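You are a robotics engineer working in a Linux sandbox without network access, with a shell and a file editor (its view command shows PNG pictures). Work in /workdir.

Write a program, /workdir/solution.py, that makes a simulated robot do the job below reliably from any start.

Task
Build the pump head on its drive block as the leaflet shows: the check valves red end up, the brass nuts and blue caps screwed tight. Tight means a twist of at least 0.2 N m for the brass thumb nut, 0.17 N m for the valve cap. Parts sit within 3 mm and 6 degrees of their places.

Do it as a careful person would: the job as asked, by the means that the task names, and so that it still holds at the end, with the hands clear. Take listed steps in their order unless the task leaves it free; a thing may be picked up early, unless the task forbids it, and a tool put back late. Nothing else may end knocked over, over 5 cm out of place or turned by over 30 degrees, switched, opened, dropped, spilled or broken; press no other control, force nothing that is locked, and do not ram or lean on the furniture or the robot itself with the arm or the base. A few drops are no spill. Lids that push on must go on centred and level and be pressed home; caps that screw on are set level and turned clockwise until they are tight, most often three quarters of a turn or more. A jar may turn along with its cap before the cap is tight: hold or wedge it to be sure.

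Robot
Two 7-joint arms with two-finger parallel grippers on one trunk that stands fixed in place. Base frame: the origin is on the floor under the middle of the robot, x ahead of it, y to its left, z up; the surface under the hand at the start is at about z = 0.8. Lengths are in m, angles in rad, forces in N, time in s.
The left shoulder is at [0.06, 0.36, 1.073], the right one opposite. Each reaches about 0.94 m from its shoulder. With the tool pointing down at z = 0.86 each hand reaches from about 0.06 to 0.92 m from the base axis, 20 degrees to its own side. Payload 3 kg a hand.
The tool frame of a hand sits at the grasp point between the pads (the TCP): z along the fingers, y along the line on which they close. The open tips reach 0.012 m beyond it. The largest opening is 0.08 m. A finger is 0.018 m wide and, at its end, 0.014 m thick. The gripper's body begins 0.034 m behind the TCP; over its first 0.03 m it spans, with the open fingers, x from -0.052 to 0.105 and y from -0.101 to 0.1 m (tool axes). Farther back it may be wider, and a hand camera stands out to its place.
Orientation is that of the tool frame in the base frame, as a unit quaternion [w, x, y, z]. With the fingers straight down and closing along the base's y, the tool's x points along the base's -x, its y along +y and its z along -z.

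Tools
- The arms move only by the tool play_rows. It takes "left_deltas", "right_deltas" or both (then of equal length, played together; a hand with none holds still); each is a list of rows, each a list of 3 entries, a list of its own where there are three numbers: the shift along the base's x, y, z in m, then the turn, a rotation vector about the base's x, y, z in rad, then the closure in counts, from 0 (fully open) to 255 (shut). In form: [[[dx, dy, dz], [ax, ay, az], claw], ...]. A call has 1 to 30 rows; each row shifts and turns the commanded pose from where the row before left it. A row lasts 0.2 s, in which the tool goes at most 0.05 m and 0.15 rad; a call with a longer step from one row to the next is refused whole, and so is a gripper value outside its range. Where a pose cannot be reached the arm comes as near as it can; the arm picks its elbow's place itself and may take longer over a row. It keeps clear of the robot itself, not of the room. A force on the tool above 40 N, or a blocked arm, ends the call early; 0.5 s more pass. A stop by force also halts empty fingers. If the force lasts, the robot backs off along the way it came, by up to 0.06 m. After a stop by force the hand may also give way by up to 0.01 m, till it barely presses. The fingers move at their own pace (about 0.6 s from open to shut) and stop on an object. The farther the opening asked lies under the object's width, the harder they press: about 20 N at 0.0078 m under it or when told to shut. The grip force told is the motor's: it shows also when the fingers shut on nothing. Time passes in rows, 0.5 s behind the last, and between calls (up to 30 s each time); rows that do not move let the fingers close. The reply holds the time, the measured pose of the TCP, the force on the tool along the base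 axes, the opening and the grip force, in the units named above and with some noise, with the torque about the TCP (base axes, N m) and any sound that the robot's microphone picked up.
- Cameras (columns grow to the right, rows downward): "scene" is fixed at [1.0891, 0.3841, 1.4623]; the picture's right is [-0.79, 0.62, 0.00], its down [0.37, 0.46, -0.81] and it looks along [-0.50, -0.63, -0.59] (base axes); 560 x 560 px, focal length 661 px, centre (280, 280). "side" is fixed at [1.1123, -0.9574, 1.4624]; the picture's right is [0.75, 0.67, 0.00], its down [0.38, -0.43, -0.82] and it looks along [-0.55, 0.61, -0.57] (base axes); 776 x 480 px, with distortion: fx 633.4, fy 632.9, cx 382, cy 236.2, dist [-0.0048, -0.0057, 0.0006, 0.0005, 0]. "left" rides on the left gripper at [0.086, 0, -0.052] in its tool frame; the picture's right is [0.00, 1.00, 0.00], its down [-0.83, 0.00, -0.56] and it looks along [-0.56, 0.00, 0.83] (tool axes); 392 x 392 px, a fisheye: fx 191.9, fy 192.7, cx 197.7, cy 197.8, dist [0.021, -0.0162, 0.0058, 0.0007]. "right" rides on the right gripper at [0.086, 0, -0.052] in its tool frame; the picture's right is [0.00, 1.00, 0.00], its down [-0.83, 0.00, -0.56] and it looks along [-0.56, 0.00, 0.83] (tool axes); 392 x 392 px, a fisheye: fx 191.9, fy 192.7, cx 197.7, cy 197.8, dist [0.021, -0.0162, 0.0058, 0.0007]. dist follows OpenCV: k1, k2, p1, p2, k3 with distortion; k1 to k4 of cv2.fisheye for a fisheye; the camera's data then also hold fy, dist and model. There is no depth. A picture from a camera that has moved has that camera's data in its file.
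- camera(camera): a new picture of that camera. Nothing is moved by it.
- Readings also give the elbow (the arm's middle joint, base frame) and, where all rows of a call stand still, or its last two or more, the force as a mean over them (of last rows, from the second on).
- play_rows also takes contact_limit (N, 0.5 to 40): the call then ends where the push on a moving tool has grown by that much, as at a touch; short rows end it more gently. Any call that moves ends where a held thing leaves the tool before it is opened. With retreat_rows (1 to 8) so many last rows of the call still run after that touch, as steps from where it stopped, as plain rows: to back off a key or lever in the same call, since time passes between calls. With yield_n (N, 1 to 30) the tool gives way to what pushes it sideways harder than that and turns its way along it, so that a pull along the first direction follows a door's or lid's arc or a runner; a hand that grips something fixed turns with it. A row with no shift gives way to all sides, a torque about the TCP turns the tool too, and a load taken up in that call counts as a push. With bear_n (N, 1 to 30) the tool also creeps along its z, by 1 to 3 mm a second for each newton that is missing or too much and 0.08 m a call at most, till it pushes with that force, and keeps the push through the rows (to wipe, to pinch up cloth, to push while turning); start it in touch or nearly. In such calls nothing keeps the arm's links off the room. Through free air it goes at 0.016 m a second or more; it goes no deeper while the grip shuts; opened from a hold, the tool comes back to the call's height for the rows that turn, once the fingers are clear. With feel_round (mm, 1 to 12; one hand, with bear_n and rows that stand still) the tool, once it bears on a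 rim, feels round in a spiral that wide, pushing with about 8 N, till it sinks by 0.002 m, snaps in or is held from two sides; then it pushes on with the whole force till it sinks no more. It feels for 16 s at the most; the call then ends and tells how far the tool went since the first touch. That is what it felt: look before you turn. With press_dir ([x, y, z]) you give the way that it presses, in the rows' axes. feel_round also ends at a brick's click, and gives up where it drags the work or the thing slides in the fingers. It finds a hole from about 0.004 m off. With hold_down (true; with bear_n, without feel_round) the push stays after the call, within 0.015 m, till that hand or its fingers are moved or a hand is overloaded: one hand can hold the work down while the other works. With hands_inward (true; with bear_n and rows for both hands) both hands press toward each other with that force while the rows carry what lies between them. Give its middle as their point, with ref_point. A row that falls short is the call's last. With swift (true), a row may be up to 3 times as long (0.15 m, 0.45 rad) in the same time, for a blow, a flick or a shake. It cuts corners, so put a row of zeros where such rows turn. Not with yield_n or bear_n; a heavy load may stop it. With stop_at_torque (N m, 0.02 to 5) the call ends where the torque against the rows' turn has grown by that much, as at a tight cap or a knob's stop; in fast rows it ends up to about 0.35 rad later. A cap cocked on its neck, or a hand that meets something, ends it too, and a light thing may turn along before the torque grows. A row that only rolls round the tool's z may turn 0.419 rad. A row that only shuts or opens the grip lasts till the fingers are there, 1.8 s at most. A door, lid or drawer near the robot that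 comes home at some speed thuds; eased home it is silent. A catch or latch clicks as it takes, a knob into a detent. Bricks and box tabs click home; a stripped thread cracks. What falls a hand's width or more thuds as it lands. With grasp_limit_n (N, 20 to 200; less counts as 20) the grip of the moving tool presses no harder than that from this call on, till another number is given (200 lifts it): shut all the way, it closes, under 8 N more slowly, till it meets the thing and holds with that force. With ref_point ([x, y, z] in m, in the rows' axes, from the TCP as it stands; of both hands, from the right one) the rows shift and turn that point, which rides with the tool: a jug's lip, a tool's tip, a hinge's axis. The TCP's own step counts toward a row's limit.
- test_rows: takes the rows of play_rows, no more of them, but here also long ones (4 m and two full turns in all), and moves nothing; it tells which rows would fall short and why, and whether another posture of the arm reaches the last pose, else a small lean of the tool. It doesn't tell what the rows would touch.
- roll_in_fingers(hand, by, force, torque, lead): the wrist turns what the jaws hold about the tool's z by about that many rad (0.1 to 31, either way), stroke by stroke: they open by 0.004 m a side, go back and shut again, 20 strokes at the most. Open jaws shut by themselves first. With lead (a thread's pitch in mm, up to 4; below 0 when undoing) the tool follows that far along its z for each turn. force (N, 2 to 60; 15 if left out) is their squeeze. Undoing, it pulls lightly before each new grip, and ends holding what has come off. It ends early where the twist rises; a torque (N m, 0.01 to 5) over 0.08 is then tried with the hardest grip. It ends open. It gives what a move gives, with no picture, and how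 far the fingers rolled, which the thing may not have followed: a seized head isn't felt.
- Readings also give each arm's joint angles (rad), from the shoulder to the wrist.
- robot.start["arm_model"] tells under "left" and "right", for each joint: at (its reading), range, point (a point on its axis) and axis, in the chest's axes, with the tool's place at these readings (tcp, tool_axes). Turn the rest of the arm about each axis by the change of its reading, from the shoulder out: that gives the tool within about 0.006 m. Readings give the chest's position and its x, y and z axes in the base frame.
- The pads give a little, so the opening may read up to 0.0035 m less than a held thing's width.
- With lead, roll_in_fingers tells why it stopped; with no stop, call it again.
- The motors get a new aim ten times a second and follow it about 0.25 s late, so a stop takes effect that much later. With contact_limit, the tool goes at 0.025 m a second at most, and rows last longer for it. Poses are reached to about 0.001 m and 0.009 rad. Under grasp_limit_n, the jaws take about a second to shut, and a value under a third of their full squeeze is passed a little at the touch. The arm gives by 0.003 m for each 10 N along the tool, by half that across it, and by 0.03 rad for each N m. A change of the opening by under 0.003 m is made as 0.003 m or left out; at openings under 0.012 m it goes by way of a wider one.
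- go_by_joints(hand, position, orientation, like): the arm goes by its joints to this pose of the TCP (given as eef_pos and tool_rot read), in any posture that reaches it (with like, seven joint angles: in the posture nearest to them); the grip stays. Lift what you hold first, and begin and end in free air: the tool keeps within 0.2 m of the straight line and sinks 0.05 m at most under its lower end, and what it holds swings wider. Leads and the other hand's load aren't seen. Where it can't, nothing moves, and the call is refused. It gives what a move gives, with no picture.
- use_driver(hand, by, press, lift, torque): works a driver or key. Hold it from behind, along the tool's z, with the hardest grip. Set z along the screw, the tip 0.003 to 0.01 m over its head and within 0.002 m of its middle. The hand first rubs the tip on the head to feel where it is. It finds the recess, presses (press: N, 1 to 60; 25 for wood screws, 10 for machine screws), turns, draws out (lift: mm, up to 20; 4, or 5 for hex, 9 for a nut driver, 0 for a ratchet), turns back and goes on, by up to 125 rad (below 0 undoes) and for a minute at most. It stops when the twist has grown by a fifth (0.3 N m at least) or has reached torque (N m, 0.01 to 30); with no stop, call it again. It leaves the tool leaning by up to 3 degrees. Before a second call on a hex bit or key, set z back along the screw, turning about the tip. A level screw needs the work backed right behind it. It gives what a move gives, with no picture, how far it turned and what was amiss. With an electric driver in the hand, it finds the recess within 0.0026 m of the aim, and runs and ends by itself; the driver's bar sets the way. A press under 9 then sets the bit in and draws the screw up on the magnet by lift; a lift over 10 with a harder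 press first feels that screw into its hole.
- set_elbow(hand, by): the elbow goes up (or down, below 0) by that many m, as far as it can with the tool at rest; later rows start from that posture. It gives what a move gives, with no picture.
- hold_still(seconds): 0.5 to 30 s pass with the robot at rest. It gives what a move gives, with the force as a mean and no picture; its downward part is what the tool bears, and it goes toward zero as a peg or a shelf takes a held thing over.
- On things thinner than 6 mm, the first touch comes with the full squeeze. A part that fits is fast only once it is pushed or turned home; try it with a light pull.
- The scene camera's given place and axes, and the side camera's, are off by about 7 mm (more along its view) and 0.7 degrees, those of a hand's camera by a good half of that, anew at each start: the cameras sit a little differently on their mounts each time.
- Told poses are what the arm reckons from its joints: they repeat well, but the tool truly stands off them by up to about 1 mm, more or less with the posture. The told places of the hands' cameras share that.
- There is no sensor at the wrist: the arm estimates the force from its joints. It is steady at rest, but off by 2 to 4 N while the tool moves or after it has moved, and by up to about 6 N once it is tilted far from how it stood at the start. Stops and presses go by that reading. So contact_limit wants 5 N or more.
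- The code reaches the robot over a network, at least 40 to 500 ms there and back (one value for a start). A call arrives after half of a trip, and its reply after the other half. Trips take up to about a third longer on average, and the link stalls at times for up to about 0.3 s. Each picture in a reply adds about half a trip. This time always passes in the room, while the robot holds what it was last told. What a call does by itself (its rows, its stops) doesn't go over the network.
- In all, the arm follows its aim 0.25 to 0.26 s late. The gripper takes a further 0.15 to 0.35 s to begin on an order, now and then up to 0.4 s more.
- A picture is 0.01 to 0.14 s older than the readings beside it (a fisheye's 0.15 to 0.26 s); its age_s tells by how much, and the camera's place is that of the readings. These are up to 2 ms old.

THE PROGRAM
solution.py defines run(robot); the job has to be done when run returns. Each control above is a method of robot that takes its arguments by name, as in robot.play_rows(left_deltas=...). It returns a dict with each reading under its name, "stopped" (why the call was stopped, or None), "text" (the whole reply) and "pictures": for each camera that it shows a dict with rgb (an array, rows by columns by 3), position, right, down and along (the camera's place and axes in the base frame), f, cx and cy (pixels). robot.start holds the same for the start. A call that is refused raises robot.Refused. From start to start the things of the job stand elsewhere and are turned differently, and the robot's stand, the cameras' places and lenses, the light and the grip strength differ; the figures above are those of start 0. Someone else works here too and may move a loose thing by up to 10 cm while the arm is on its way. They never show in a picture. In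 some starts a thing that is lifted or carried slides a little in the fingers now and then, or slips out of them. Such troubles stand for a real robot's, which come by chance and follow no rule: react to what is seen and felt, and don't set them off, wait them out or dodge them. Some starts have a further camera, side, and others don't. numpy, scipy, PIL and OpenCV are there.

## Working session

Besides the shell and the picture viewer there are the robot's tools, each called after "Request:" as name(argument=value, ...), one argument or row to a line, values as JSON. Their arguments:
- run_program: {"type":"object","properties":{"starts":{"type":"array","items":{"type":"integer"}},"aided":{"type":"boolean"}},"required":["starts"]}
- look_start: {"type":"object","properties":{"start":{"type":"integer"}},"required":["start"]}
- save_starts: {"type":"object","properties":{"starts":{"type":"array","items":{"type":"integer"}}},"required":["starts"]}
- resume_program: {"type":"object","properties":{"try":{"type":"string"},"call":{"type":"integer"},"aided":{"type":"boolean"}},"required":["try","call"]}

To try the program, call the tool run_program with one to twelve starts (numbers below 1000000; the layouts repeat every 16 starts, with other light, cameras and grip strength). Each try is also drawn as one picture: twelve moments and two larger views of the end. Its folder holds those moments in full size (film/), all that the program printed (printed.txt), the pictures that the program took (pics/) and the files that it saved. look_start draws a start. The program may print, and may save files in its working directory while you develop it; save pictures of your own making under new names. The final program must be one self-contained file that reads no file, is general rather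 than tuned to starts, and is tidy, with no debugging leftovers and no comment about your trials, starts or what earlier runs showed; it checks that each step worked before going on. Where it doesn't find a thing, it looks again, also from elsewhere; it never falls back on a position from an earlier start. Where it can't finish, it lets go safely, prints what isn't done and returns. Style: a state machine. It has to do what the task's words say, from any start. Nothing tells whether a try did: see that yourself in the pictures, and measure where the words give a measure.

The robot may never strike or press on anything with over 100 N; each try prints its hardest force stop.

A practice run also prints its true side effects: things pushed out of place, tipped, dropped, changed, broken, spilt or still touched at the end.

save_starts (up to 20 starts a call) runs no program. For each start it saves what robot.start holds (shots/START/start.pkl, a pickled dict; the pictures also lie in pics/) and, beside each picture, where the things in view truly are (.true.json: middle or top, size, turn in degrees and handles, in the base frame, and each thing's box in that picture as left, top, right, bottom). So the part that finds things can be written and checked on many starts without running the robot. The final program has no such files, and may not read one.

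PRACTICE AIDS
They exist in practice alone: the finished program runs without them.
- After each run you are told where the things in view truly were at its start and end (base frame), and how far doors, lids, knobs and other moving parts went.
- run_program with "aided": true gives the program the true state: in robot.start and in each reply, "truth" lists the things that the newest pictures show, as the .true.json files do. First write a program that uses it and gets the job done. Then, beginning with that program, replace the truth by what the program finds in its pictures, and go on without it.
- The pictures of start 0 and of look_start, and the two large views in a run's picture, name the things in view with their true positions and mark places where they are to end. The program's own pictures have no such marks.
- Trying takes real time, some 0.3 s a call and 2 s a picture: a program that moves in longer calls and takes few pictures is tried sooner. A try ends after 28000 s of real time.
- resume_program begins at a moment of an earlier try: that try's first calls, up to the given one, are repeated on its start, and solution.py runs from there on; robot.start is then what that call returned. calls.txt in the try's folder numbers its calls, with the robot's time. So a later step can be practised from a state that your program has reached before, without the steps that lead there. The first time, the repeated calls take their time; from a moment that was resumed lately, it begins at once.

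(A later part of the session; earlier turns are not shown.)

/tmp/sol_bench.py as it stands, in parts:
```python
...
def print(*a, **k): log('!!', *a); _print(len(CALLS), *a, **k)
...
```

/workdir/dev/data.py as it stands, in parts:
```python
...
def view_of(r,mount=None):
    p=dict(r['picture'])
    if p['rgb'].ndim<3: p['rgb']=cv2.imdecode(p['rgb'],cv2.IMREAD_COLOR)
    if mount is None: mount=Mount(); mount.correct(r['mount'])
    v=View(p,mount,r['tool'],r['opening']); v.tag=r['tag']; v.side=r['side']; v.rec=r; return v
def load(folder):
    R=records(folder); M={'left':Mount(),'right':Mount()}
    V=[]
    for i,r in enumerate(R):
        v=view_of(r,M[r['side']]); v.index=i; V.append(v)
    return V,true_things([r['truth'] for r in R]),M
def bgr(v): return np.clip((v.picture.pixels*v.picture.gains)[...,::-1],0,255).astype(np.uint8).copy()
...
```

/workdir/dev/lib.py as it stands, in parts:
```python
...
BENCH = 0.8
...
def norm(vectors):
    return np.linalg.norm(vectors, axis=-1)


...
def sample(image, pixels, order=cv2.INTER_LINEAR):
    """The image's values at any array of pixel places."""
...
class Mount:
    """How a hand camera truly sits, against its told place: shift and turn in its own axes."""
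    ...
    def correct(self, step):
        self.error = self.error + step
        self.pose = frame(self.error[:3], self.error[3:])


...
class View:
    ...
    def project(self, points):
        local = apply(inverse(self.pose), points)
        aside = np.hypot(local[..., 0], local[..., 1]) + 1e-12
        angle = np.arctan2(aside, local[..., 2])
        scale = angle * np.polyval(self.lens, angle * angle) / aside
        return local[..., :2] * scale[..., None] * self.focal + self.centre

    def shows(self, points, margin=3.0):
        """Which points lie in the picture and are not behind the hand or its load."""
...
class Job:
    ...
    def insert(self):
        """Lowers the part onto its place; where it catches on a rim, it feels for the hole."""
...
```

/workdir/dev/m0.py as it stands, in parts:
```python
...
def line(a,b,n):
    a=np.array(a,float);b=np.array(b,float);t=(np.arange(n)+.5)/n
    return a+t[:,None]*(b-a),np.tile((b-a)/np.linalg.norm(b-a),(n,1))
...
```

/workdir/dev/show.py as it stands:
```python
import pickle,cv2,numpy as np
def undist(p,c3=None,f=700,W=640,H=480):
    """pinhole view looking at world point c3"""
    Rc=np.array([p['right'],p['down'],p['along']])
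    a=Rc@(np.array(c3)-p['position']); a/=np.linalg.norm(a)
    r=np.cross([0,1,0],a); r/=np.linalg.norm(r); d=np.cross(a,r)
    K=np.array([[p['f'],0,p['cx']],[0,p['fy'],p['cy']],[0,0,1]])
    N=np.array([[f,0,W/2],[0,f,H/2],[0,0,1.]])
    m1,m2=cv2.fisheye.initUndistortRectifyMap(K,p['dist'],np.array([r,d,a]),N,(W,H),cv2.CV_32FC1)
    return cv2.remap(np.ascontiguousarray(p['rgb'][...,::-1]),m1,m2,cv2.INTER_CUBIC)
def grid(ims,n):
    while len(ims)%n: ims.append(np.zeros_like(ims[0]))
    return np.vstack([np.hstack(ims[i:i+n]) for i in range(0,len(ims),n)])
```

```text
466 VERDICT piston seal ok 58s tries 1 <true [-0.3 -0.1 -0.4] z0.8 yaw-145 tilt180>
482 carry: the pump head has left the fingers
534 the pump head is not where it was
582 VERDICT pump head ok 169s tries 4 <true [-0.8 -0.1 -0. ] z0.8 yaw101 tilt0>
599 carry: the brass thumb nut has left the fingers
648 VERDICT brass thumb nut ok 87s tries 2 <true [-0.2  0.2 -0.5] z0.8 yaw-44 tilt0>
666 carry: the check valve has left the fingers
700 pick: something is in the way of the check valve
722 pick: something is in the way of the check valve
746 pick: something is in the way of the check valve
807 VERDICT check valve ok 249s tries 6 <true [ 0.1 -0.1  0. ] z0.8 yaw143 tilt0>
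845 carry: the valve cap has left the fingers
899 the valve cap is not where it was
947 the valve cap is not where it was
976 VERDICT valve cap ok 245s tries 6 <true [-0.5 -0.2 -0. ] z0.8 yaw132 tilt0>
1014 carry: the link capillary has left the fingers
1079 set_down: the right arm did not get through (stopped in row 16 (right hand): the arm was blocked (hand on something outside); the commanded pose is now the measured one)
1080 set_down: the right arm did not get through (stopped in row 2 (right hand): the arm was blocked (hand on something outside); the commanded pose is now the measured one)
1081 set_down: the right arm did not get through (stopped in row 2 (right hand): the arm was blocked; the commanded pose is now the measured one)
1092 the link capillary is not where it was
1138 VERDICT link capillary ok 222s tries 9 <true [-0.9 -0.4 -0.4] z0.8 yaw-73 tilt0>
1141 all parts are fitted

start 46: the program ran to its end; ended at 2335 s after 1626 calls; force stops 0; side effects: none; picture: runs/028_start46/film.png
truly, at the start (base frame, m): pump drive block middle [0.682, -0.243, 0.852], turned 105.0 degrees; wash plate middle [0.729, -0.471, 0.809], turned -50.0 degrees; pump head middle [0.623, -0.562, 0.821], turned -83.0 degrees; piston middle [0.61, -0.045, 0.839], turned 90.0 degrees; piston seal middle [0.53, -0.012, 0.804], turned -46.0 degrees; check valve middle [0.864, -0.117, 0.812], turned -82.0 degrees; piston middle [0.61, 0.0, 0.839], turned 90.0 degrees; piston seal middle [0.428, -0.016, 0.804], turned 123.0 degrees; check valve middle [0.719, 0.139, 0.812], turned 125.0 degrees; link capillary middle [0.665, 0.003, 0.823], turned -96.0 degrees; brass thumb nut middle [0.827, -0.304, 0.808], turned 122.0 degrees; valve cap middle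 [0.821, -0.076, 0.813], turned 82.0 degrees; brass thumb nut middle [0.547, -0.381, 0.808], turned 177.0 degrees; valve cap middle [0.831, -0.256, 0.813], turned 22.0 degrees; leaflet middle [0.416, -0.405, 0.933], turned 90.0 degrees; piston holder middle [0.61, 0.03, 0.81], turned 90.0 degrees
truly, at the end (base frame, m): pump drive block middle [0.682, -0.243, 0.852], turned 105.0 degrees; wash plate middle [0.52, -0.081, 0.809], turned 134.0 degrees; pump head middle [0.811, -0.435, 0.821], turned 114.0 degrees; piston middle [0.542, 0.24, 0.833], turned -108.0 degrees; piston seal middle [0.759, -0.12, 0.804], turned 47.0 degrees; check valve middle [0.58, -0.6, 0.812], turned -2.0 degrees; piston middle [0.653, -0.124, 0.833], turned 89.0 degrees; piston seal middle [0.428, -0.016, 0.804], turned 123.0 degrees; check valve middle [0.719, 0.139, 0.812], turned 125.0 degrees; link capillary middle [0.44, 0.16, 0.823], turned 81.0 degrees; brass thumb nut middle [0.851, -0.239, 0.813], turned 72.0 degrees; valve cap middle [0.821, -0.076, 0.813], turned 82.0 degrees; brass thumb nut middle [0.547, -0.381, 0.808], turned 177.0 degrees; valve cap middle [0.734, -0.61, 0.813], turned 3.0 degrees; leaflet middle [0.414, -0.406, 0.933], turned 90.0 degrees
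98 carry: the piston has left the fingers
166 VERDICT piston ok 145s tries 3 <true [ 0.4  0.4 -0. ] z0.8 yaw-108 tilt0>
182 carry: the piston has left the fingers
209 VERDICT piston ok 64s tries 1 <true [ 0.   0.4 -0. ] z0.8 yaw89 tilt0>
227 carry: the wash plate has left the fingers
265 the wash plate has slid in the fingers
278 VERDICT wash plate ok 107s tries 2 <true [0.2 0.1 0. ] z0.8 yaw134 tilt180>
294 carry: the piston seal has left the fingers
344 VERDICT piston seal ok 107s tries 2 <true [-0.  -0.1 -0.4] z0.8 yaw47 tilt0>
361 carry: the pump head has left the fingers
387 VERDICT pump head ok 46s tries 1 <true [ 0.6  0.2 -0. ] z0.8 yaw114 tilt0>
405 carry: the brass thumb nut has left the fingers
426 the brass thumb nut is not where it was
437 no brass thumb nut is known
476 no brass thumb nut is known
518 no brass thumb nut is known
556 no brass thumb nut is known
591 VERDICT brass thumb nut FAILED 414s tries 14 <true [-0.   0.4  0.2] z0.8 yaw-108 tilt90>
629 carry: the check valve has left the fingers
685 set_down: the check valve has left the fingers
752 set_down: the check valve has left the fingers
819 VERDICT check valve ok 374s tries 8 <true [ 0.7 -0.2  0. ] z0.8 yaw-2 tilt0>
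868 carry: the valve cap has left the fingers
926 pick: the valve cap is not between the fingers
988 the valve cap is not where it was
1014 VERDICT valve cap ok 258s tries 7 <true [-0.6 -0.1 -0. ] z0.8 yaw3 tilt0>
1034 carry: the link capillary has left the fingers
1062 the link capillary is not where it was
1078 the link capillary is not where it was
1100 pick: the link capillary is not between the fingers
1126 the link capillary has slid in the fingers
1157 VERDICT link capillary ok 210s tries 6 <true [ 0.7  0.2 -0.4] z0.8 yaw81 tilt1>
1180 all parts are fitted

start 47: the program ran to its end; ended at 2184 s after 1534 calls; force stops 0; side effects: none; picture: runs/028_start47/film.png
truly, at the start (base frame, m): pump drive block middle [0.791, -0.375, 0.852], turned -26.0 degrees; wash plate middle [0.611, -0.592, 0.809], turned 107.0 degrees; pump head middle [0.616, -0.284, 0.821], turned -94.0 degrees; piston middle [0.543, -0.049, 0.839], turned 61.0 degrees; piston seal middle [0.488, -0.221, 0.804], turned -126.0 degrees; check valve middle [0.736, -0.12, 0.818], turned 70.0 degrees; piston middle [0.565, -0.009, 0.839], turned 61.0 degrees; piston seal middle [0.798, 0.081, 0.804], turned -70.0 degrees; check valve middle [0.736, 0.103, 0.812], turned 117.0 degrees; link capillary middle [0.546, -0.11, 0.823], turned 156.0 degrees; brass thumb nut middle [0.9, -0.525, 0.808], turned 27.0 degrees; valve cap middle [0.88, -0.179, 0.813], turned 2.0 degrees; brass thumb nut middle [0.79, -0.226, 0.808], turned -12.0 degrees; valve cap middle [0.918, -0.064, 0.813], turned -107.0 degrees; leaflet middle [0.425, -0.481, 0.933], turned 91.0 degrees; piston holder middle [0.579, 0.017, 0.81], turned 61.0 degrees
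truly, at the end (base frame, m): pump drive block middle [0.791, -0.375, 0.852], turned -26.0 degrees; wash plate middle [0.656, -0.53, 0.809], turned 140.0 degrees; pump head middle [0.617, -0.269, 0.821], turned -20.0 degrees; piston middle [0.776, -0.157, 0.807], turned 79.0 degrees; piston seal middle [0.441, -0.178, 0.804], turned -153.0 degrees; check valve middle [0.44, 0.061, 0.812], turned 43.0 degrees; piston middle [0.498, -0.087, 0.807], turned 22.0 degrees; piston seal middle [0.798, 0.081, 0.804], turned -70.0 degrees; check valve middle [0.736, 0.103, 0.812], turned 117.0 degrees; link capillary middle [0.557, -0.064, 0.814], turned -148.0 degrees; brass thumb nut middle [0.9, -0.525, 0.808], turned 27.0 degrees; valve cap middle [0.54, 0.22, 0.813], turned 60.0 degrees; brass thumb nut middle [0.437, 0.3, 0.808], turned -44.0 degrees; valve cap middle [0.918, -0.064, 0.813], turned -107.0 degrees; leaflet middle [0.425, -0.481, 0.933], turned 91.0 degrees
102 carry: the piston has left the fingers
123 the piston is not where it was
143 the piston is not where it was
164 the piston is not where it was
174 no piston is known
208 no piston is known
242 no piston is known
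279 VERDICT piston FAILED 386s tries 13 <true [  1.1 -32.   12.2] z0.806 yaw61 tilt0>
296 carry: the piston has left the fingers
326 the piston is not where it was
344 the piston is not where it was
382 the piston is not where it was
421 VERDICT piston ok 239s tries 6 <true [ 0.  -0.1 -0. ] z0.8 yaw14 tilt0>
438 carry: the wash plate has left the fingers
467 VERDICT wash plate ok 62s tries 1 <true [-0.7 -0.5  0. ] z0.8 yaw140 tilt0>
506 carry: the piston seal has left the fingers
533 VERDICT piston seal ok 56s tries 2 <true [-0.6 -0.6 -0.4] z0.8 yaw-153 tilt0>
549 carry: the pump head has left the fingers
561 no pump head is known
636 the pump head is not where it was
661 VERDICT pump head ok 236s tries 6 <true [-0.4 -0.1 -0. ] z0.8 yaw-20 tilt0>
680 carry: the brass thumb nut has left the fingers
750 the brass thumb nut is not where it was
788 VERDICT brass thumb nut ok 206s tries 5 <true [-0.4 -0.3 -0.5] z0.8 yaw-44 tilt0>
804 carry: the check valve has left the fingers
871 VERDICT check valve ok 119s tries 3 <true [-0.5 -0.1  0. ] z0.8 yaw43 tilt0>
907 carry: the valve cap has left the fingers
954 VERDICT valve cap ok 92s tries 3 <true [-0.6 -0.1 -0. ] z0.8 yaw60 tilt0>
954 no link capillary is known
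988 no link capillary is known
1022 no link capillary is known
1055 no link capillary is known
1088 VERDICT link capillary FAILED 367s tries 12 
1090 all parts are fitted
```

```bash
cd /workdir && ls runs/028_start43 && grep -n -i "leaflet" runs/028_start43/log.txt | cut -c1-260 | head -40; echo; grep -n -i "leaflet" runs/028_start37/log.txt | cut -c1-260 | head -30; cat dev/calls.py; tail -1 /tmp/bench3.txt; grep BAD /tmp/bench3.txt
```

```text
calls.pkl
calls.txt
film
film.png
log.txt
moments.pkl
pics
printed.txt
rec0.pkl
rec1.pkl
rec2.pkl
rec3.pkl
rec4.pkl
rec5.pkl
rec6.pkl
rec7.pkl
rec8.pkl
solution.py
3:  21   leaflet [0.75[ 0.422 -0.412] 0.44[ 0.42 -0.49] 0.39[ 0.312 -0.57 ] 0.31[ 0.321 -0.409] 0.13[ 0.992 -0.578]] 
212: 492 MOVE_LEAFLET t1050 piston seal@[ 0.89   -0.0737  0.8   ]/0.0 
214: 499   leaflet [0.76[ 0.437 -0.544] 0.21[ 0.277 -0.388] 0.18[ 0.311 -0.503] 0.16[ 0.188 -0.468] 0.16[ 0.265 -0.571]] <true [ 0.  -0.3 -0.4] z0.8 yaw103 tilt180>
218: 515   leaflet [0.78[ 0.388 -0.879] 0.40[ 0.387 -0.766] 0.32[ 0.388 -0.724] 0.28[ 0.36  -1.009] 0.28[ 0.267 -0.756]] <true [ 0.  -0.3 -0.4] z0.8 yaw103 tilt180>
219: 515   leaflet at leaflet@[ 0.3877 -0.8786  0.8   ]/90.1 0.3382 <true [ 0.  -0.3 -0.4] z0.8 yaw103 tilt180>
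700:1418 RETURN_LEAFLET t3263  
701:1421 !! return_leaflet: the right arm did not get through (stopped in row 3 (right hand): the force on the tool passed its limit at 114 N (the readings are from after the stop); the commanded pose is now the measured one)
738:1494 RETURN_LEAFLET t3430  
739:1497 !! return_leaflet: the right arm did not get through (stopped in row 4 (right hand): the force on the tool passed its limit at 104 N (the readings are from after the stop); the commanded pose is now the measured one)
758:1534 RETURN_LEAFLET t3531  
759:1539 !! return_leaflet: the right arm did not get through (stopped in row 5 (right hand): the force on the tool passed its limit at 90 N (the readings are from after the stop); the commanded pose is now the measured one)
778:1573 RETURN_LEAFLET t3618  
779:1577 !! return_leaflet: the right arm did not get through (stopped in row 5 (right hand): the force on the tool passed its limit at 106 N (the readings are from after the stop); the commanded pose is now the measured one)
798:1620 RETURN_LEAFLET t3736  
799:1624 !! return_leaflet: the right arm did not get through (stopped in row 5 (right hand): the force on the tool passed its limit at 93 N (the readings are from after the stop); the commanded pose is now the measured one)
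818:1659 RETURN_LEAFLET t3827  
819:1664 !! return_leaflet: the right arm did not get through (stopped in row 5 (right hand): the force on the tool passed its limit at 93 N (the readings are from after the stop); the commanded pose is now the measured one)
838:1698 RETURN_LEAFLET t3916  
839:1702 !! return_leaflet: the right arm did not get through (stopped in row 5 (right hand): the force on the tool passed its limit at 88 N (the readings are from after the stop); the commanded pose is now the measured one)
859:1746 RETURN_LEAFLET t4041  
860:1751 !! return_leaflet: the right arm did not get through (stopped in row 5 (right hand): the force on the tool passed its limit at 93 N (the readings are from after the stop); the commanded pose is now the measured one)
879:1785 RETURN_LEAFLET t4137  
881:1790   leaflet [0.83[ 0.388 -0.879] 0.46[ 0.388 -0.812] 0.42[ 0.388 -0.767] 0.28[ 0.311 -0.873] 0.18[ 0.325 -0.949]] 
885:1808   leaflet [0.71[ 0.436 -0.545] 0.38[ 0.439 -0.489] 0.26[ 0.289 -0.421] 0.24[ 0.391 -0.389] 0.23[ 0.206 -0.506]] 
886:1808   leaflet at leaflet@[ 0.4352 -0.5451  0.8   ]/86.9 0.0018 

3:  21   leaflet [0.76[ 0.435 -0.416] 0.46[ 0.439 -0.492] 0.44[ 0.444 -0.564] 0.22[ 0.366 -0.435] 0.16[ 1.005 -0.597]] 
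143: 368 MOVE_LEAFLET t771 pump head@[ 0.5854 -0.3417  0.816 ]/-102.3 
145: 375   leaflet [0.84[ 0.435 -0.416] 0.50[ 0.427 -0.306] 0.39[ 0.382 -0.425] 0.33[ 0.386 -0.502] 0.15[ 0.615 -0.235]] 
149: 393   leaflet [0.78[ 0.385 -0.816] 0.35[ 0.383 -0.754] 0.33[ 0.386 -0.662] 0.31[ 0.265 -0.686] 0.29[ 0.374 -0.882]] 
150: 393   leaflet at leaflet@[ 0.3841 -0.8155  0.8   ]/89.6 0.4025 
376: 894 RETURN_LEAFLET t1860  
377: 897 !! return_leaflet: the right arm did not get through (stopped in row 3 (right hand): the arm was blocked; the commanded pose is now the measured one)
398: 935 RETURN_LEAFLET t1956  
399: 940 !! return_leaflet: the right arm did not get through (stopped in row 5 (right hand): the force on the tool passed its limit at 93 N (the readings are from after the stop); the commanded pose is now the measured one)
418: 976 RETURN_LEAFLET t2060  
419: 980 !! return_leaflet: the right arm did not get through (stopped in row 5 (right hand): the force on the tool passed its limit at 89 N (the readings are from after the stop); the commanded pose is now the measured one)
438:1015 RETURN_LEAFLET t2149  
439:1019 !! return_leaflet: the right arm did not get through (stopped in row 5 (right hand): the force on the tool passed its limit at 91 N (the readings are from after the stop); the commanded pose is now the measured one)
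458:1060 RETURN_LEAFLET t2267  
459:1064 !! return_leaflet: the right arm did not get through (stopped in row 5 (right hand): the force on the tool passed its limit at 90 N (the readings are from after the stop); the commanded pose is now the measured one)
478:1098 RETURN_LEAFLET t2357  
479:1102 !! return_leaflet: the right arm did not get through (stopped in row 5 (right hand): the force on the tool passed its limit at 83 N (the readings are from after the stop); the commanded pose is now the measured one)
498:1139 RETURN_LEAFLET t2450  
499:1144 !! return_leaflet: the right arm did not get through (stopped in row 5 (right hand): the force on the tool passed its limit at 82 N (the readings are from after the stop); the commanded pose is now the measured one)
518:1187 RETURN_LEAFLET t2577  
519:1191 !! return_leaflet: the right arm did not get through (stopped in row 5 (right hand): the force on the tool passed its limit at 94 N (the readings are from after the stop); the commanded pose is now the measured one)
538:1226 RETURN_LEAFLET t2667  
539:1230 !! return_leaflet: the right arm did not get through (stopped in row 4 (right hand): the force on the tool passed its limit at 85 N (the readings are from after the stop); the commanded pose is now the measured one)
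558:1270 RETURN_LEAFLET t2779  
559:1276 !! return_leaflet: the right arm did not get through (stopped in row 5 (right hand): the force on the tool passed its limit at 90 N (the readings are from after the stop); the commanded pose is now the measured one)
578:1314 RETURN_LEAFLET t2883  
579:1318 !! return_leaflet: the right arm did not get through (stopped in row 5 (right hand): the force on the tool passed its limit at 94 N (the readings are from after the stop); the commanded pose is now the measured one)
598:1352 RETURN_LEAFLET t2976  
599:1357 !! return_leaflet: the right arm did not get through (stopped in row 5 (right hand): the force on the tool passed its limit at 85 N (the readings are from after the stop); the commanded pose is now the measured one)
618:1399 RETURN_LEAFLET t3105  
import sys; sys.path.insert(0,'/workdir/dev')
from data import *
np.set_printoptions(precision=3,suppress=True,linewidth=200)
C=pickle.load(open(sys.argv[1]+'/calls.pkl','rb')); a,b=int(sys.argv[2]),int(sys.argv[3]) if len(sys.argv)>3 else None
for i,c in list(enumerate(C))[a:b]:
    r=c['reply']; s=c['side']
    if c['control']=='camera': print(i,'look',c['tag']); continue
    if s+'_force' not in r: print(i,c['control'],r['text'][:200]); continue
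    rows=c['args'].get(s+'_deltas',[])
    print(i,c['control'][:4],s[0],len(rows),{k:v for k,v in c['args'].items() if 'deltas' not in k and k!='hand'} or '',f"t{r['time_s']:.0f}",stance_of(c['pose']),'miss',((c['pose'][:3,3]-c['aim'][:3,3])*1e3).round(1),'F',r[s+'_force'],'w',r[s+'_grip_width'],'q',np.round(r[s+'_joint angles'],2) if len(sys.argv)>4 else '',(r['stopped'] or '')[:90])
[(('cap', False), 2), (('cap', True), 54), (('capillary', True), 16), (('head', True), 23), (('nut', False), 1), (('nut', True), 46), (('piston', True), 39), (('plate', False), 1), (('plate', True), 20), (('seal', False), 2), (('seal', True), 47), (('valve', False), 1), (('valve', True), 48)]
BAD 2005 L5 seal t1.6 z0 at[0.84 0.06] blk[ 0.19 -0.17] gap12 6s LEAFLET STUCK
BAD 2026 L10 cap t1.6 z0 at[ 0.803 -0.189] blk[-0.114 -0.022] gap4 23s LEAFLET STUCK
BAD 2031 L15 nut t0.0 z0 at[ 0.899 -0.444] blk[ 0.128 -0.015] gap15 93s LEAFLET STUCK
BAD 2065 L1 plate t1.6 z15 at[ 0.631 -0.33 ] blk[ 0.017 -0.043] gap5 23s LEAFLET STUCK
BAD 2111 L15 cap t1.6 z0 at[ 0.98  -0.285] blk[0.131 0.163] gap96 14s LEAFLET STUCK
BAD 2163 L3 seal t1.6 z0 at[ 0.911 -0.015] blk[ 0.089 -0.3  ] gap92 4s LEAFLET STUCK
BAD 2207 L15 valve t1.6 z0 at[ 0.911 -0.357] blk[0.1   0.069] gap4 6s LEAFLET STUCK
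```

```bash
cd /workdir && python3 dev/calls.py runs/028_start43 1414 1426 q | cut -c1-330; echo; python3 dev/calls.py runs/028_start43 1492 1499 q | cut -c1-330; echo;  python3 dev/calls.py runs/028_start37 892 899 q | cut -c1-330;  python3 dev/calls.py runs/028_start37 934 942 q | cut -c1-330; python3 - <<'EOF'
import pickle,numpy as np
np.set_printoptions(precision=3,suppress=True,linewidth=200)
for r,i in (('43',1420),('37',939),('37',896)):
    C=pickle.load(open(f'/workdir/runs/028_start{r}/calls.pkl','rb'))
    for c in C[i-1:i+1]:
        print(c['control'],c['reply']['right_eef_pos'],c['reply']['right_elbow'])
    print(np.array([[*a,*b] for a,b,_ in C[i]['args']['right_deltas']])); print(C[i]['reply']['text'][:900])
EOF
```

```text
1414 play r 6  t3260 [ 0.751 -0.615  0.88   2.342 -0.001  0.002] miss [57.3 56.1  0.1] F [1.9, -0.6, -0.2] w 0.0786 q [ 0.    0.87 -0.49  1.35  0.44  1.03  0.23] 
1415 look approach
1416 play r 5  t3263 [ 0.679 -0.599  0.879  2.342 -0.001  0.002] miss [-71.2  15.7  -0.6] F [0.0, -1.5, -0.8] w 0.0786 q [ 0.09  0.65 -0.52  1.74  0.41  0.86  0.18] 
1417 look approach
1418 play r 11  t3267 [ 0.515 -0.726  1.087  2.349  0.299 -0.003] miss [-165.4 -126.1  206.5] F [-0.5, -1.5, -2.5] w 0.0786 q [-0.09  0.36 -0.71  1.59  0.23  1.57 -0.04] 
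1419 look return_leaflet
1420 play r 7  t3269 [ 0.515 -0.775  1.088  2.342  0.287  0.006] miss [ -0.2 -47.8   1.6] F [0.8, -0.8, -1.0] w 0.0786 q [-0.2   0.48 -0.7   1.43  0.27  1.62 -0.12] stopped in row 3 (right hand): the force on the tool passed its limit at 114 N (the readin
1421 play r 6  t3270 [ 0.515 -0.775  1.137  2.347  0.298 -0.004] miss [ 0.3 -0.1 48.6] F [0.9, -1.3, -2.4] w 0.0786 q [-0.24  0.49 -0.7   1.29  0.28  1.76 -0.12] 
1422 play r 21  t3276 [ 0.49  -0.114  0.964  2.348  0.309 -0.006] miss [ -25.2  661.  -173.7] F [0.5, -1.5, -0.7] w 0.0786 q [ 0.5   0.04 -0.06  2.3   0.37  0.93  0.99] 
1423 look sweep
1424 play r 8  t3279 [ 0.67  -0.114  0.964  2.346  0.309 -0.005] miss [180.    0.3  -1.3] F [-0.7, -1.2, -0.6] w 0.0786 q [ 0.44  0.52 -0.16  1.61  0.39  1.19  0.92] 
1425 look sweep

1492 play r 10  t3430 [ 0.766 -0.674  0.964  1.311  0.314 -0.003] miss [259.5   1.1  -0.9] F [0.5, -0.3, -0.4] w 0.0786 q [-0.26  1.01 -0.5   0.86  0.72  1.48  1.15] 
1493 look sweep
1494 play r 12  t3447 [ 0.45  -0.743  1.085  1.311  0.314 -0.003] miss [-316.6  -67.9  120.4] F [1.9, -0.2, -1.0] w 0.0786 q [-0.1   0.13 -0.8   1.9   0.35  1.36  0.82] 
1495 look return_leaflet
1496 play r 7  t3449 [ 0.45  -0.817  1.085  1.35   0.295 -0.02 ] miss [ -0.8 -73.   -1.7] F [2.2, -0.7, -1.2] w 0.0786 q [-0.25  0.35 -0.8   1.66  0.47  1.47  0.65] stopped in row 4 (right hand): the force on the tool passed its limit at 104 N (the readin
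1497 play r 6  t3451 [ 0.45  -0.815  1.135  1.337  0.309 -0.001] miss [-0.2  1.2 49.9] F [-1.1, 3.8, -3.0] w 0.0786 q [-0.28  0.34 -0.8   1.53  0.45  1.6   0.69] 
1498 play r 21  t3457 [ 0.513 -0.126  0.966  1.593  0.321  0.019] miss [  62.7  690.5 -168.9] F [0.6, 0.0, -1.3] w 0.0786 q [ 0.47  0.   -0.05  2.39  0.48  0.7   1.6 ] 

892 play r 10  t1860 [ 0.754 -0.649  0.964  1.83   0.299 -0.   ] miss [259.8   1.   -0.5] F [-0.6, -0.7, -1.5] w 0.0796 q [-0.33  1.03 -0.31  0.74  0.48  1.62  0.76] 
893 look sweep
894 play r 11  t1882 [ 0.482 -0.68   1.086  1.83   0.299 -0.   ] miss [-272.   -30.1  121.4] F [-1.1, 0.5, -2.4] w 0.0796 q [-0.2   0.09 -0.53  1.89  0.21  1.42  0.52] 
895 look return_leaflet
896 play r 7  t1884 [ 0.483 -0.72   1.087  1.841  0.296 -0.002] miss [  1.2 -39.   -0. ] F [-1.2, 1.1, -0.5] w 0.0796 q [-0.25  0.2  -0.56  1.78  0.24  1.47  0.44] stopped in row 3 (right hand): the arm was blocked; the commanded pose is now the measured
897 play r 6  t1886 [ 0.483 -0.719  1.096  1.835  0.301  0.   ] miss [0.1 0.5 9.1] F [-1.2, 0.4, -0.8] w 0.0796 q [-0.25  0.19 -0.56  1.76  0.24  1.49  0.44] stopped in row 3 (right hand): the arm was blocked; the commanded pose is now the measured
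898 play r 6  t1888 [ 0.482 -0.719  1.145  1.838  0.298  0.   ] miss [-0.7  0.  49.9] F [-0.4, -0.3, -1.3] w 0.0796 q [-0.25  0.17 -0.56  1.65  0.23  1.61  0.47] 
934 look sweep
935 play l 24  t1980 [ 0.461  0.55   1.179  3.138 -0.004  0.002] miss [-258.5   57.   214.4] F [2.1, 1.4, -1.8] w 0.0788 q [-1.8  -0.86  0.97  2.13  0.68  1.59 -1.04] 
936 set_ l 0 {'by': 0.08252837392096324} t1982 [ 0.461  0.55   1.179 -3.138 -0.004  0.   ] miss [ 1.3  0.5 -0.7] F [1.5, 1.0, -1.9] w 0.0788 q [-0.97 -0.41  0.44  2.18  0.18  1.34 -0.6 ] 
937 play r 7  t1984 [ 0.533 -0.616  1.086 -3.137  0.299 -0.003] miss [ 73.1 -66.1 -93.6] F [-0.3, 0.2, -2.0] w 0.0796 q [-0.13  0.13 -0.33  1.83 -0.09  1.45 -0.45] 
938 look return_leaflet
939 play r 7  t1986 [ 0.533 -0.73   1.088  3.138  0.299 -0.001] miss [   1.1 -114.8    1.7] F [-3.1, 5.4, 0.1] w 0.0796 q [-0.27  0.33 -0.4   1.58 -0.05  1.49 -0.65] stopped in row 5 (right hand): the force on the tool passed its limit at 93 N (the reading
940 play r 6  t1988 [ 0.533 -0.73   1.138 -3.141  0.299 -0.006] miss [ 0.   0.2 49.7] F [-0.7, 0.1, -1.9] w 0.0796 q [-0.28  0.32 -0.4   1.46 -0.06  1.62 -0.67] 
941 play r 21  t1994 [ 0.578 -0.06   0.965 -3.14   0.299 -0.008] miss [  45.2  670.1 -173.4] F [-1.3, -0.8, -0.5] w 0.0796 q [0.37 0.41 0.12 1.75 0.1  1.25 0.44] Traceback (most recent call last):
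  File "<stdin>", line 6, in <module>
KeyError: 'right_eef_pos'
```

View /workdir/runs/028_start37/film.png

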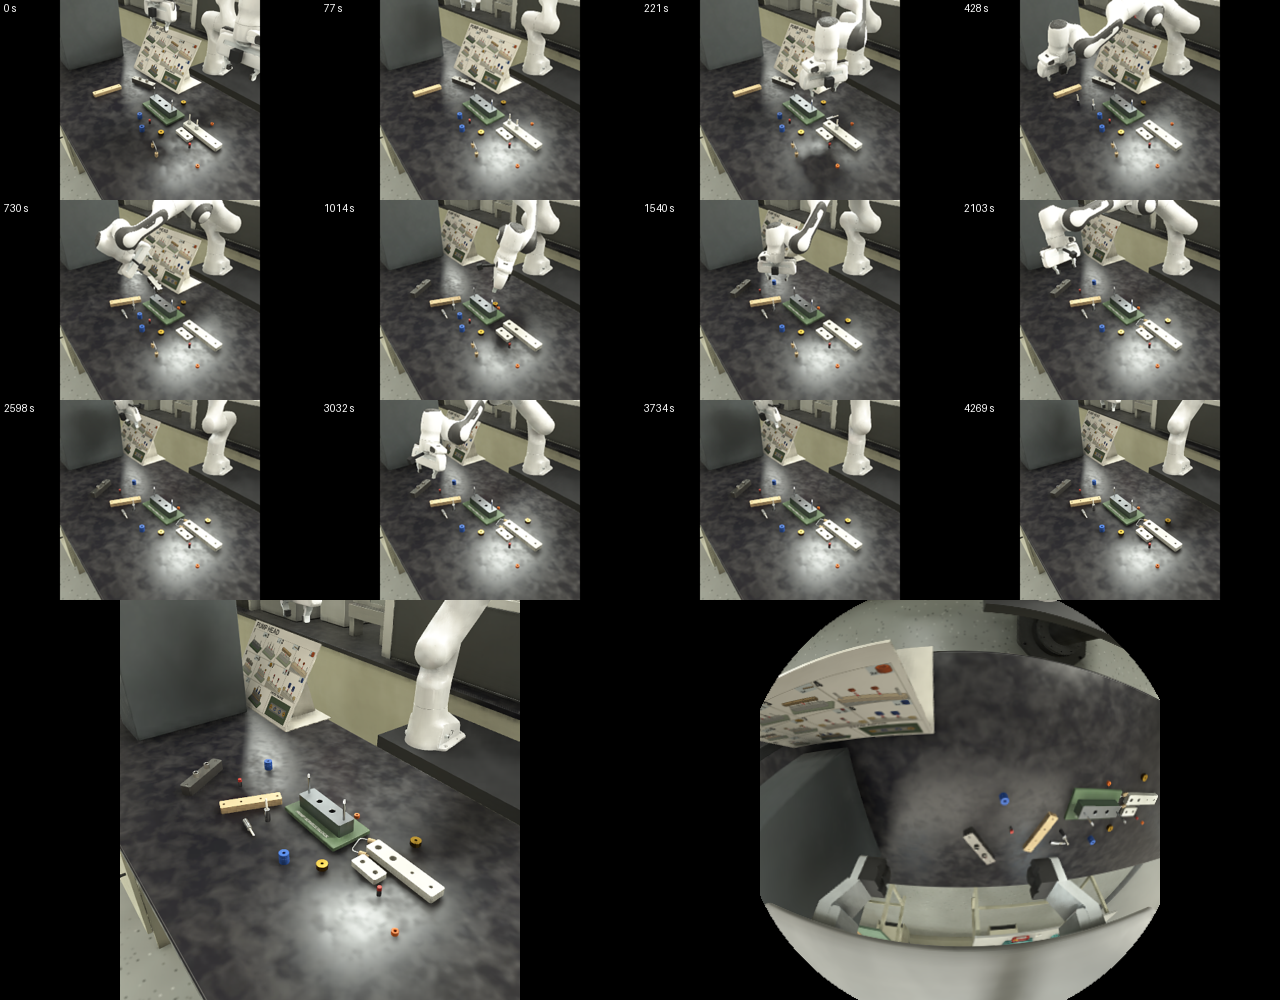

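```bash
cd /workdir && ls shots | tr '\n' ' '; ls shots/0/pics; ls runs/028_start37/pics | head -5; cat shots/0/pics/000_scene.json; python3 - <<'EOF'
import cv2,glob,os,numpy as np
ns=sorted(int(d) for d in os.listdir('/workdir/shots') if d.isdigit())
ims=[]
for n in ns[:48]:
    im=cv2.imread(f'/workdir/shots/{n}/pics/000_scene.png'); im=cv2.resize(im,(220,220),interpolation=cv2.INTER_AREA); cv2.putText(im,str(n),(4,214),0,.6,(0,255,255),2); ims.append(im)
while len(ims)%8: ims.append(0*ims[0])
cv2.imwrite('/workdir/v/a.png',np.vstack([np.hstack(ims[i:i+8]) for i in range(0,len(ims),8)]))
EOF
```

```text
0 1 10 11 12 13 14 15 2 3 4 5 6 7 8 9 000_left.json
000_left.png
000_left.true.json
000_right.json
000_right.png
000_right.true.json
000_scene.json
000_scene.png
000_scene.true.json
000_side.json
000_side.png
000_side.true.json
000_left.json
000_left.png
000_right.json
000_right.png
000_scene.json
{"position": [1.0891, 0.3841, 1.4623], "right": [-0.7855, 0.6188, 0.0], "down": [0.3657, 0.4641, -0.8068], "along": [-0.4993, -0.6337, -0.5909], "f": 661.3, "cx": 280.0, "cy": 280.0, "age_s": 0.129}
```

View /workdir/v/a.png

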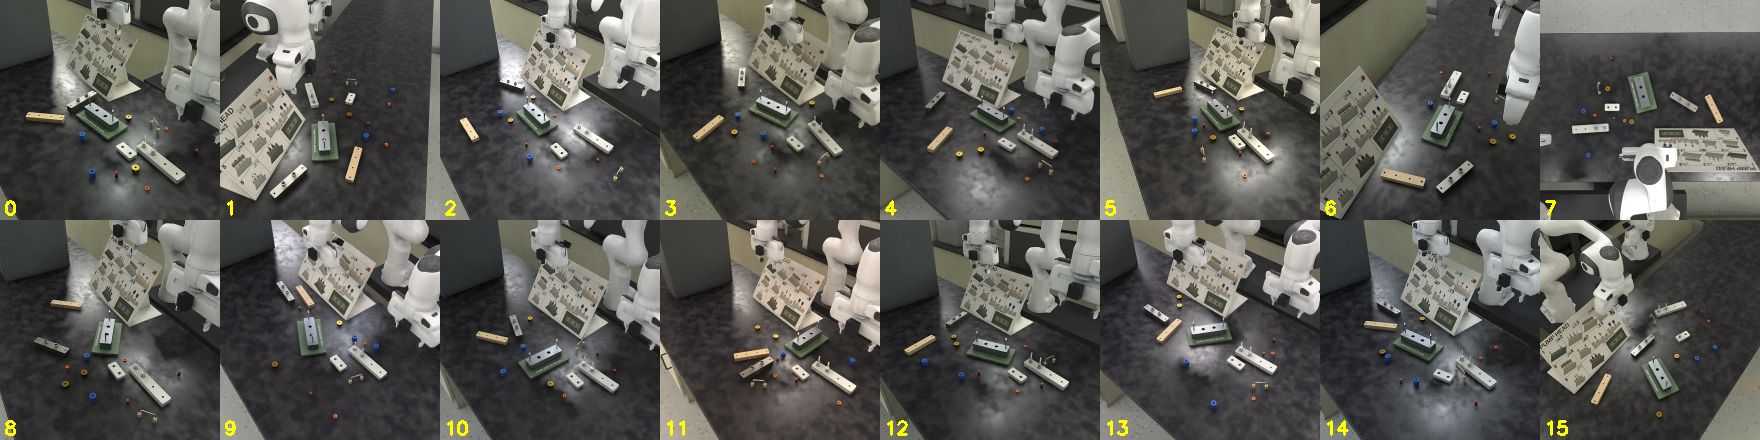

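```bash
cd /workdir && cat dev/data.py; ls runs | tr '\n' ' ' | tail -c 900
```

```text
import sys,pickle,glob,json,cv2,numpy as np,math
sys.path.insert(0,'/workdir/dev')
from lib import *
from show import grid
import lib; lib.note=lambda *a: None
np.set_printoptions(precision=4,suppress=True,linewidth=170)
SHAPES = {'pump drive block': BLOCK, 'wash plate': PLATE, 'pump head': HEAD, 'piston': PISTON, 'piston seal': SEAL, 'check valve': VALVE,
          'link capillary': LINK, 'brass thumb nut': NUT, 'valve cap': CAP, 'leaflet': LEAFLET, 'piston holder': PISTON_HOLDER, 'check valve holder': VALVE_HOLDER}
def true_things(lists):
    out = {}
    for L in lists:
        for t in L or []:
            if t['name'] in SHAPES:
                out[(t['name'], round(t['centre'][0], 2), round(t['centre'][1], 2))] = Thing(SHAPES[t['name']], upright(*t['centre'][:2], t['foot_top_z'][0], math.radians(t['yaw'])))
    return list(out.values())
def records(folder):
    R=[r for f in sorted(glob.glob(folder+'/rec*.pkl')) for r in pickle.load(open(f,'rb'))]
    return R
def view_of(r,mount=None):
    p=dict(r['picture'])
    if p['rgb'].ndim<3: p['rgb']=cv2.imdecode(p['rgb'],cv2.IMREAD_COLOR)
    if mount is None: mount=Mount(); mount.correct(r['mount'])
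    v=View(p,mount,r['tool'],r['opening']); v.tag=r['tag']; v.side=r['side']; v.rec=r; return v
def load(folder):
    R=records(folder); M={'left':Mount(),'right':Mount()}
    V=[]
    for i,r in enumerate(R):
        v=view_of(r,M[r['side']]); v.index=i; V.append(v)
    return V,true_things([r['truth'] for r in R]),M
def bgr(v): return np.clip((v.picture.pixels*v.picture.gains)[...,::-1],0,255).astype(np.uint8).copy()
def draw(v,things,k=1,col=(0,0,255),im=None):
    if im is None: im=cv2.resize(bgr(v),None,fx=k,fy=k,interpolation=cv2.INTER_CUBIC)
    for t in things:
        P=apply(t.pose,t.shape.outline(apply(inverse(t.pose),v.eye))[0]); P=P[v.shows(P)]
        for u in (v.project(P)+.5)*k-.5: cv2.circle(im,(int(round(u[0]*4)),int(round(u[1]*4))),2,col,-1,shift=2)
    return im
def crop(v,things,centre,half=50,k=4,**kw):
    u=v.project(centre); x,y=[int(np.clip(c-half,0,392-2*half)) for c in u]
    return draw(v,things,k,**kw)[y*k:(y+2*half)*k,x*k:(x+2*half)*k]
def calibrated(folder):
    V,T,M=load(folder); B=[t for t in T if t.shape is BLOCK][0]
    for side in M:
        b=Thing(BLOCK,B.pose.copy()); vs=[v for v in V if v.side==side and v.tag=='cal']; others=[t for t in T if t is not B]
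        fit([b],vs,reach=9,blockers=others,calibrate=True); fit([b],vs,reach=3,blockers=others,calibrate=True)
    return V,T,M
FOLDERS=[f[:-8] for f in sorted(glob.glob('/workdir/runs/00[789]_start*/rec.pkl'))]
002_start4 003_start0 004_start0 005_start0 006_start0 006_start1 006_start6 006_start7 007_start0 007_start6 008_start0 008_start1 008_start2 008_start3 008_start5 008_start7 008_start9 009_start0 010_start0 011_start4 012_start4 013_start0 014_start0 015_start0 016_start0 017_start0 018_start0 019_start0 020_start0 021_start0 022_start1 022_start15 022_start9 023_start1 023_start12 023_start15 024_start0 024_start1 024_start12 024_start13 024_start15 024_start2 024_start3 024_start4 024_start5 024_start6 024_start7 024_start9 025_start0 025_start2 025_start7 025_start9 026_start0 026_start1 026_start10 026_start11 026_start12 026_start13 026_start14 026_start3 026_start4 026_start5 026_start6 026_start8 027_start16 027_start20 027_start26 028_start32 028_start33 028_start35 028_start36 028_start37 028_start38 028_start40 028_start42 028_start43 028_start45 028_start46 028_start47 
```

```bash
cd /workdir && export OMP_NUM_THREADS=1 && cat > dev/cab.py <<'EOF'
import sys; sys.path.insert(0,'/workdir/dev')
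from data import *
xs=np.arange(0.1,1.25,.004); ys=np.arange(-1.35,1.35,.004)
P=np.stack([*np.meshgrid(xs,ys,indexing='ij'),np.full((len(xs),len(ys)),BENCH)],-1)
out=[]
for f in sys.argv[1:]:
    R=[r for r in pickle.load(open(f'/workdir/runs/{f}/rec0.pkl','rb')) if r['tag']=='survey']
    last={r['side']:r['mount'] for r in pickle.load(open(f'/workdir/runs/{f}/rec0.pkl','rb'))}
    tot=np.zeros(P.shape); W=np.zeros(P.shape[:2])+1e-9
    for r in R:
        m=Mount(); m.correct(last[r['side']]); v=view_of(r,m)
        w=v.shows(P.reshape(-1,3)).reshape(W.shape)/norm(P-v.eye)**10
        tot+=w[...,None]*sample(bgr(v),v.project(P)); W+=w
    im=np.clip(255*(tot/W[...,None]/255)**.6,0,255).astype(np.uint8)
    for y in np.arange(-1.2,1.3,.2): cv2.line(im,(int((y+1.35)/.004),0),(int((y+1.35)/.004),999),(0,255,255) if abs(abs(y)-.8)<.01 else (0,120,0))
    for x in np.arange(.2,1.3,.2): cv2.line(im,(0,int((x-.1)/.004)),(999,int((x-.1)/.004)),(0,120,0))
    cv2.putText(im,f,(300,280),0,.6,(0,255,255),2); out.append(im)
while len(out)%2: out.append(0*out[0])
cv2.imwrite('/workdir/v/a.png',np.vstack([np.hstack(out[i:i+2]) for i in range(0,len(out),2)]))
EOF
python3 dev/cab.py 028_start32 028_start33 028_start35 028_start36 028_start37 028_start38 028_start40 028_start43
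```

```text
(no output)
```

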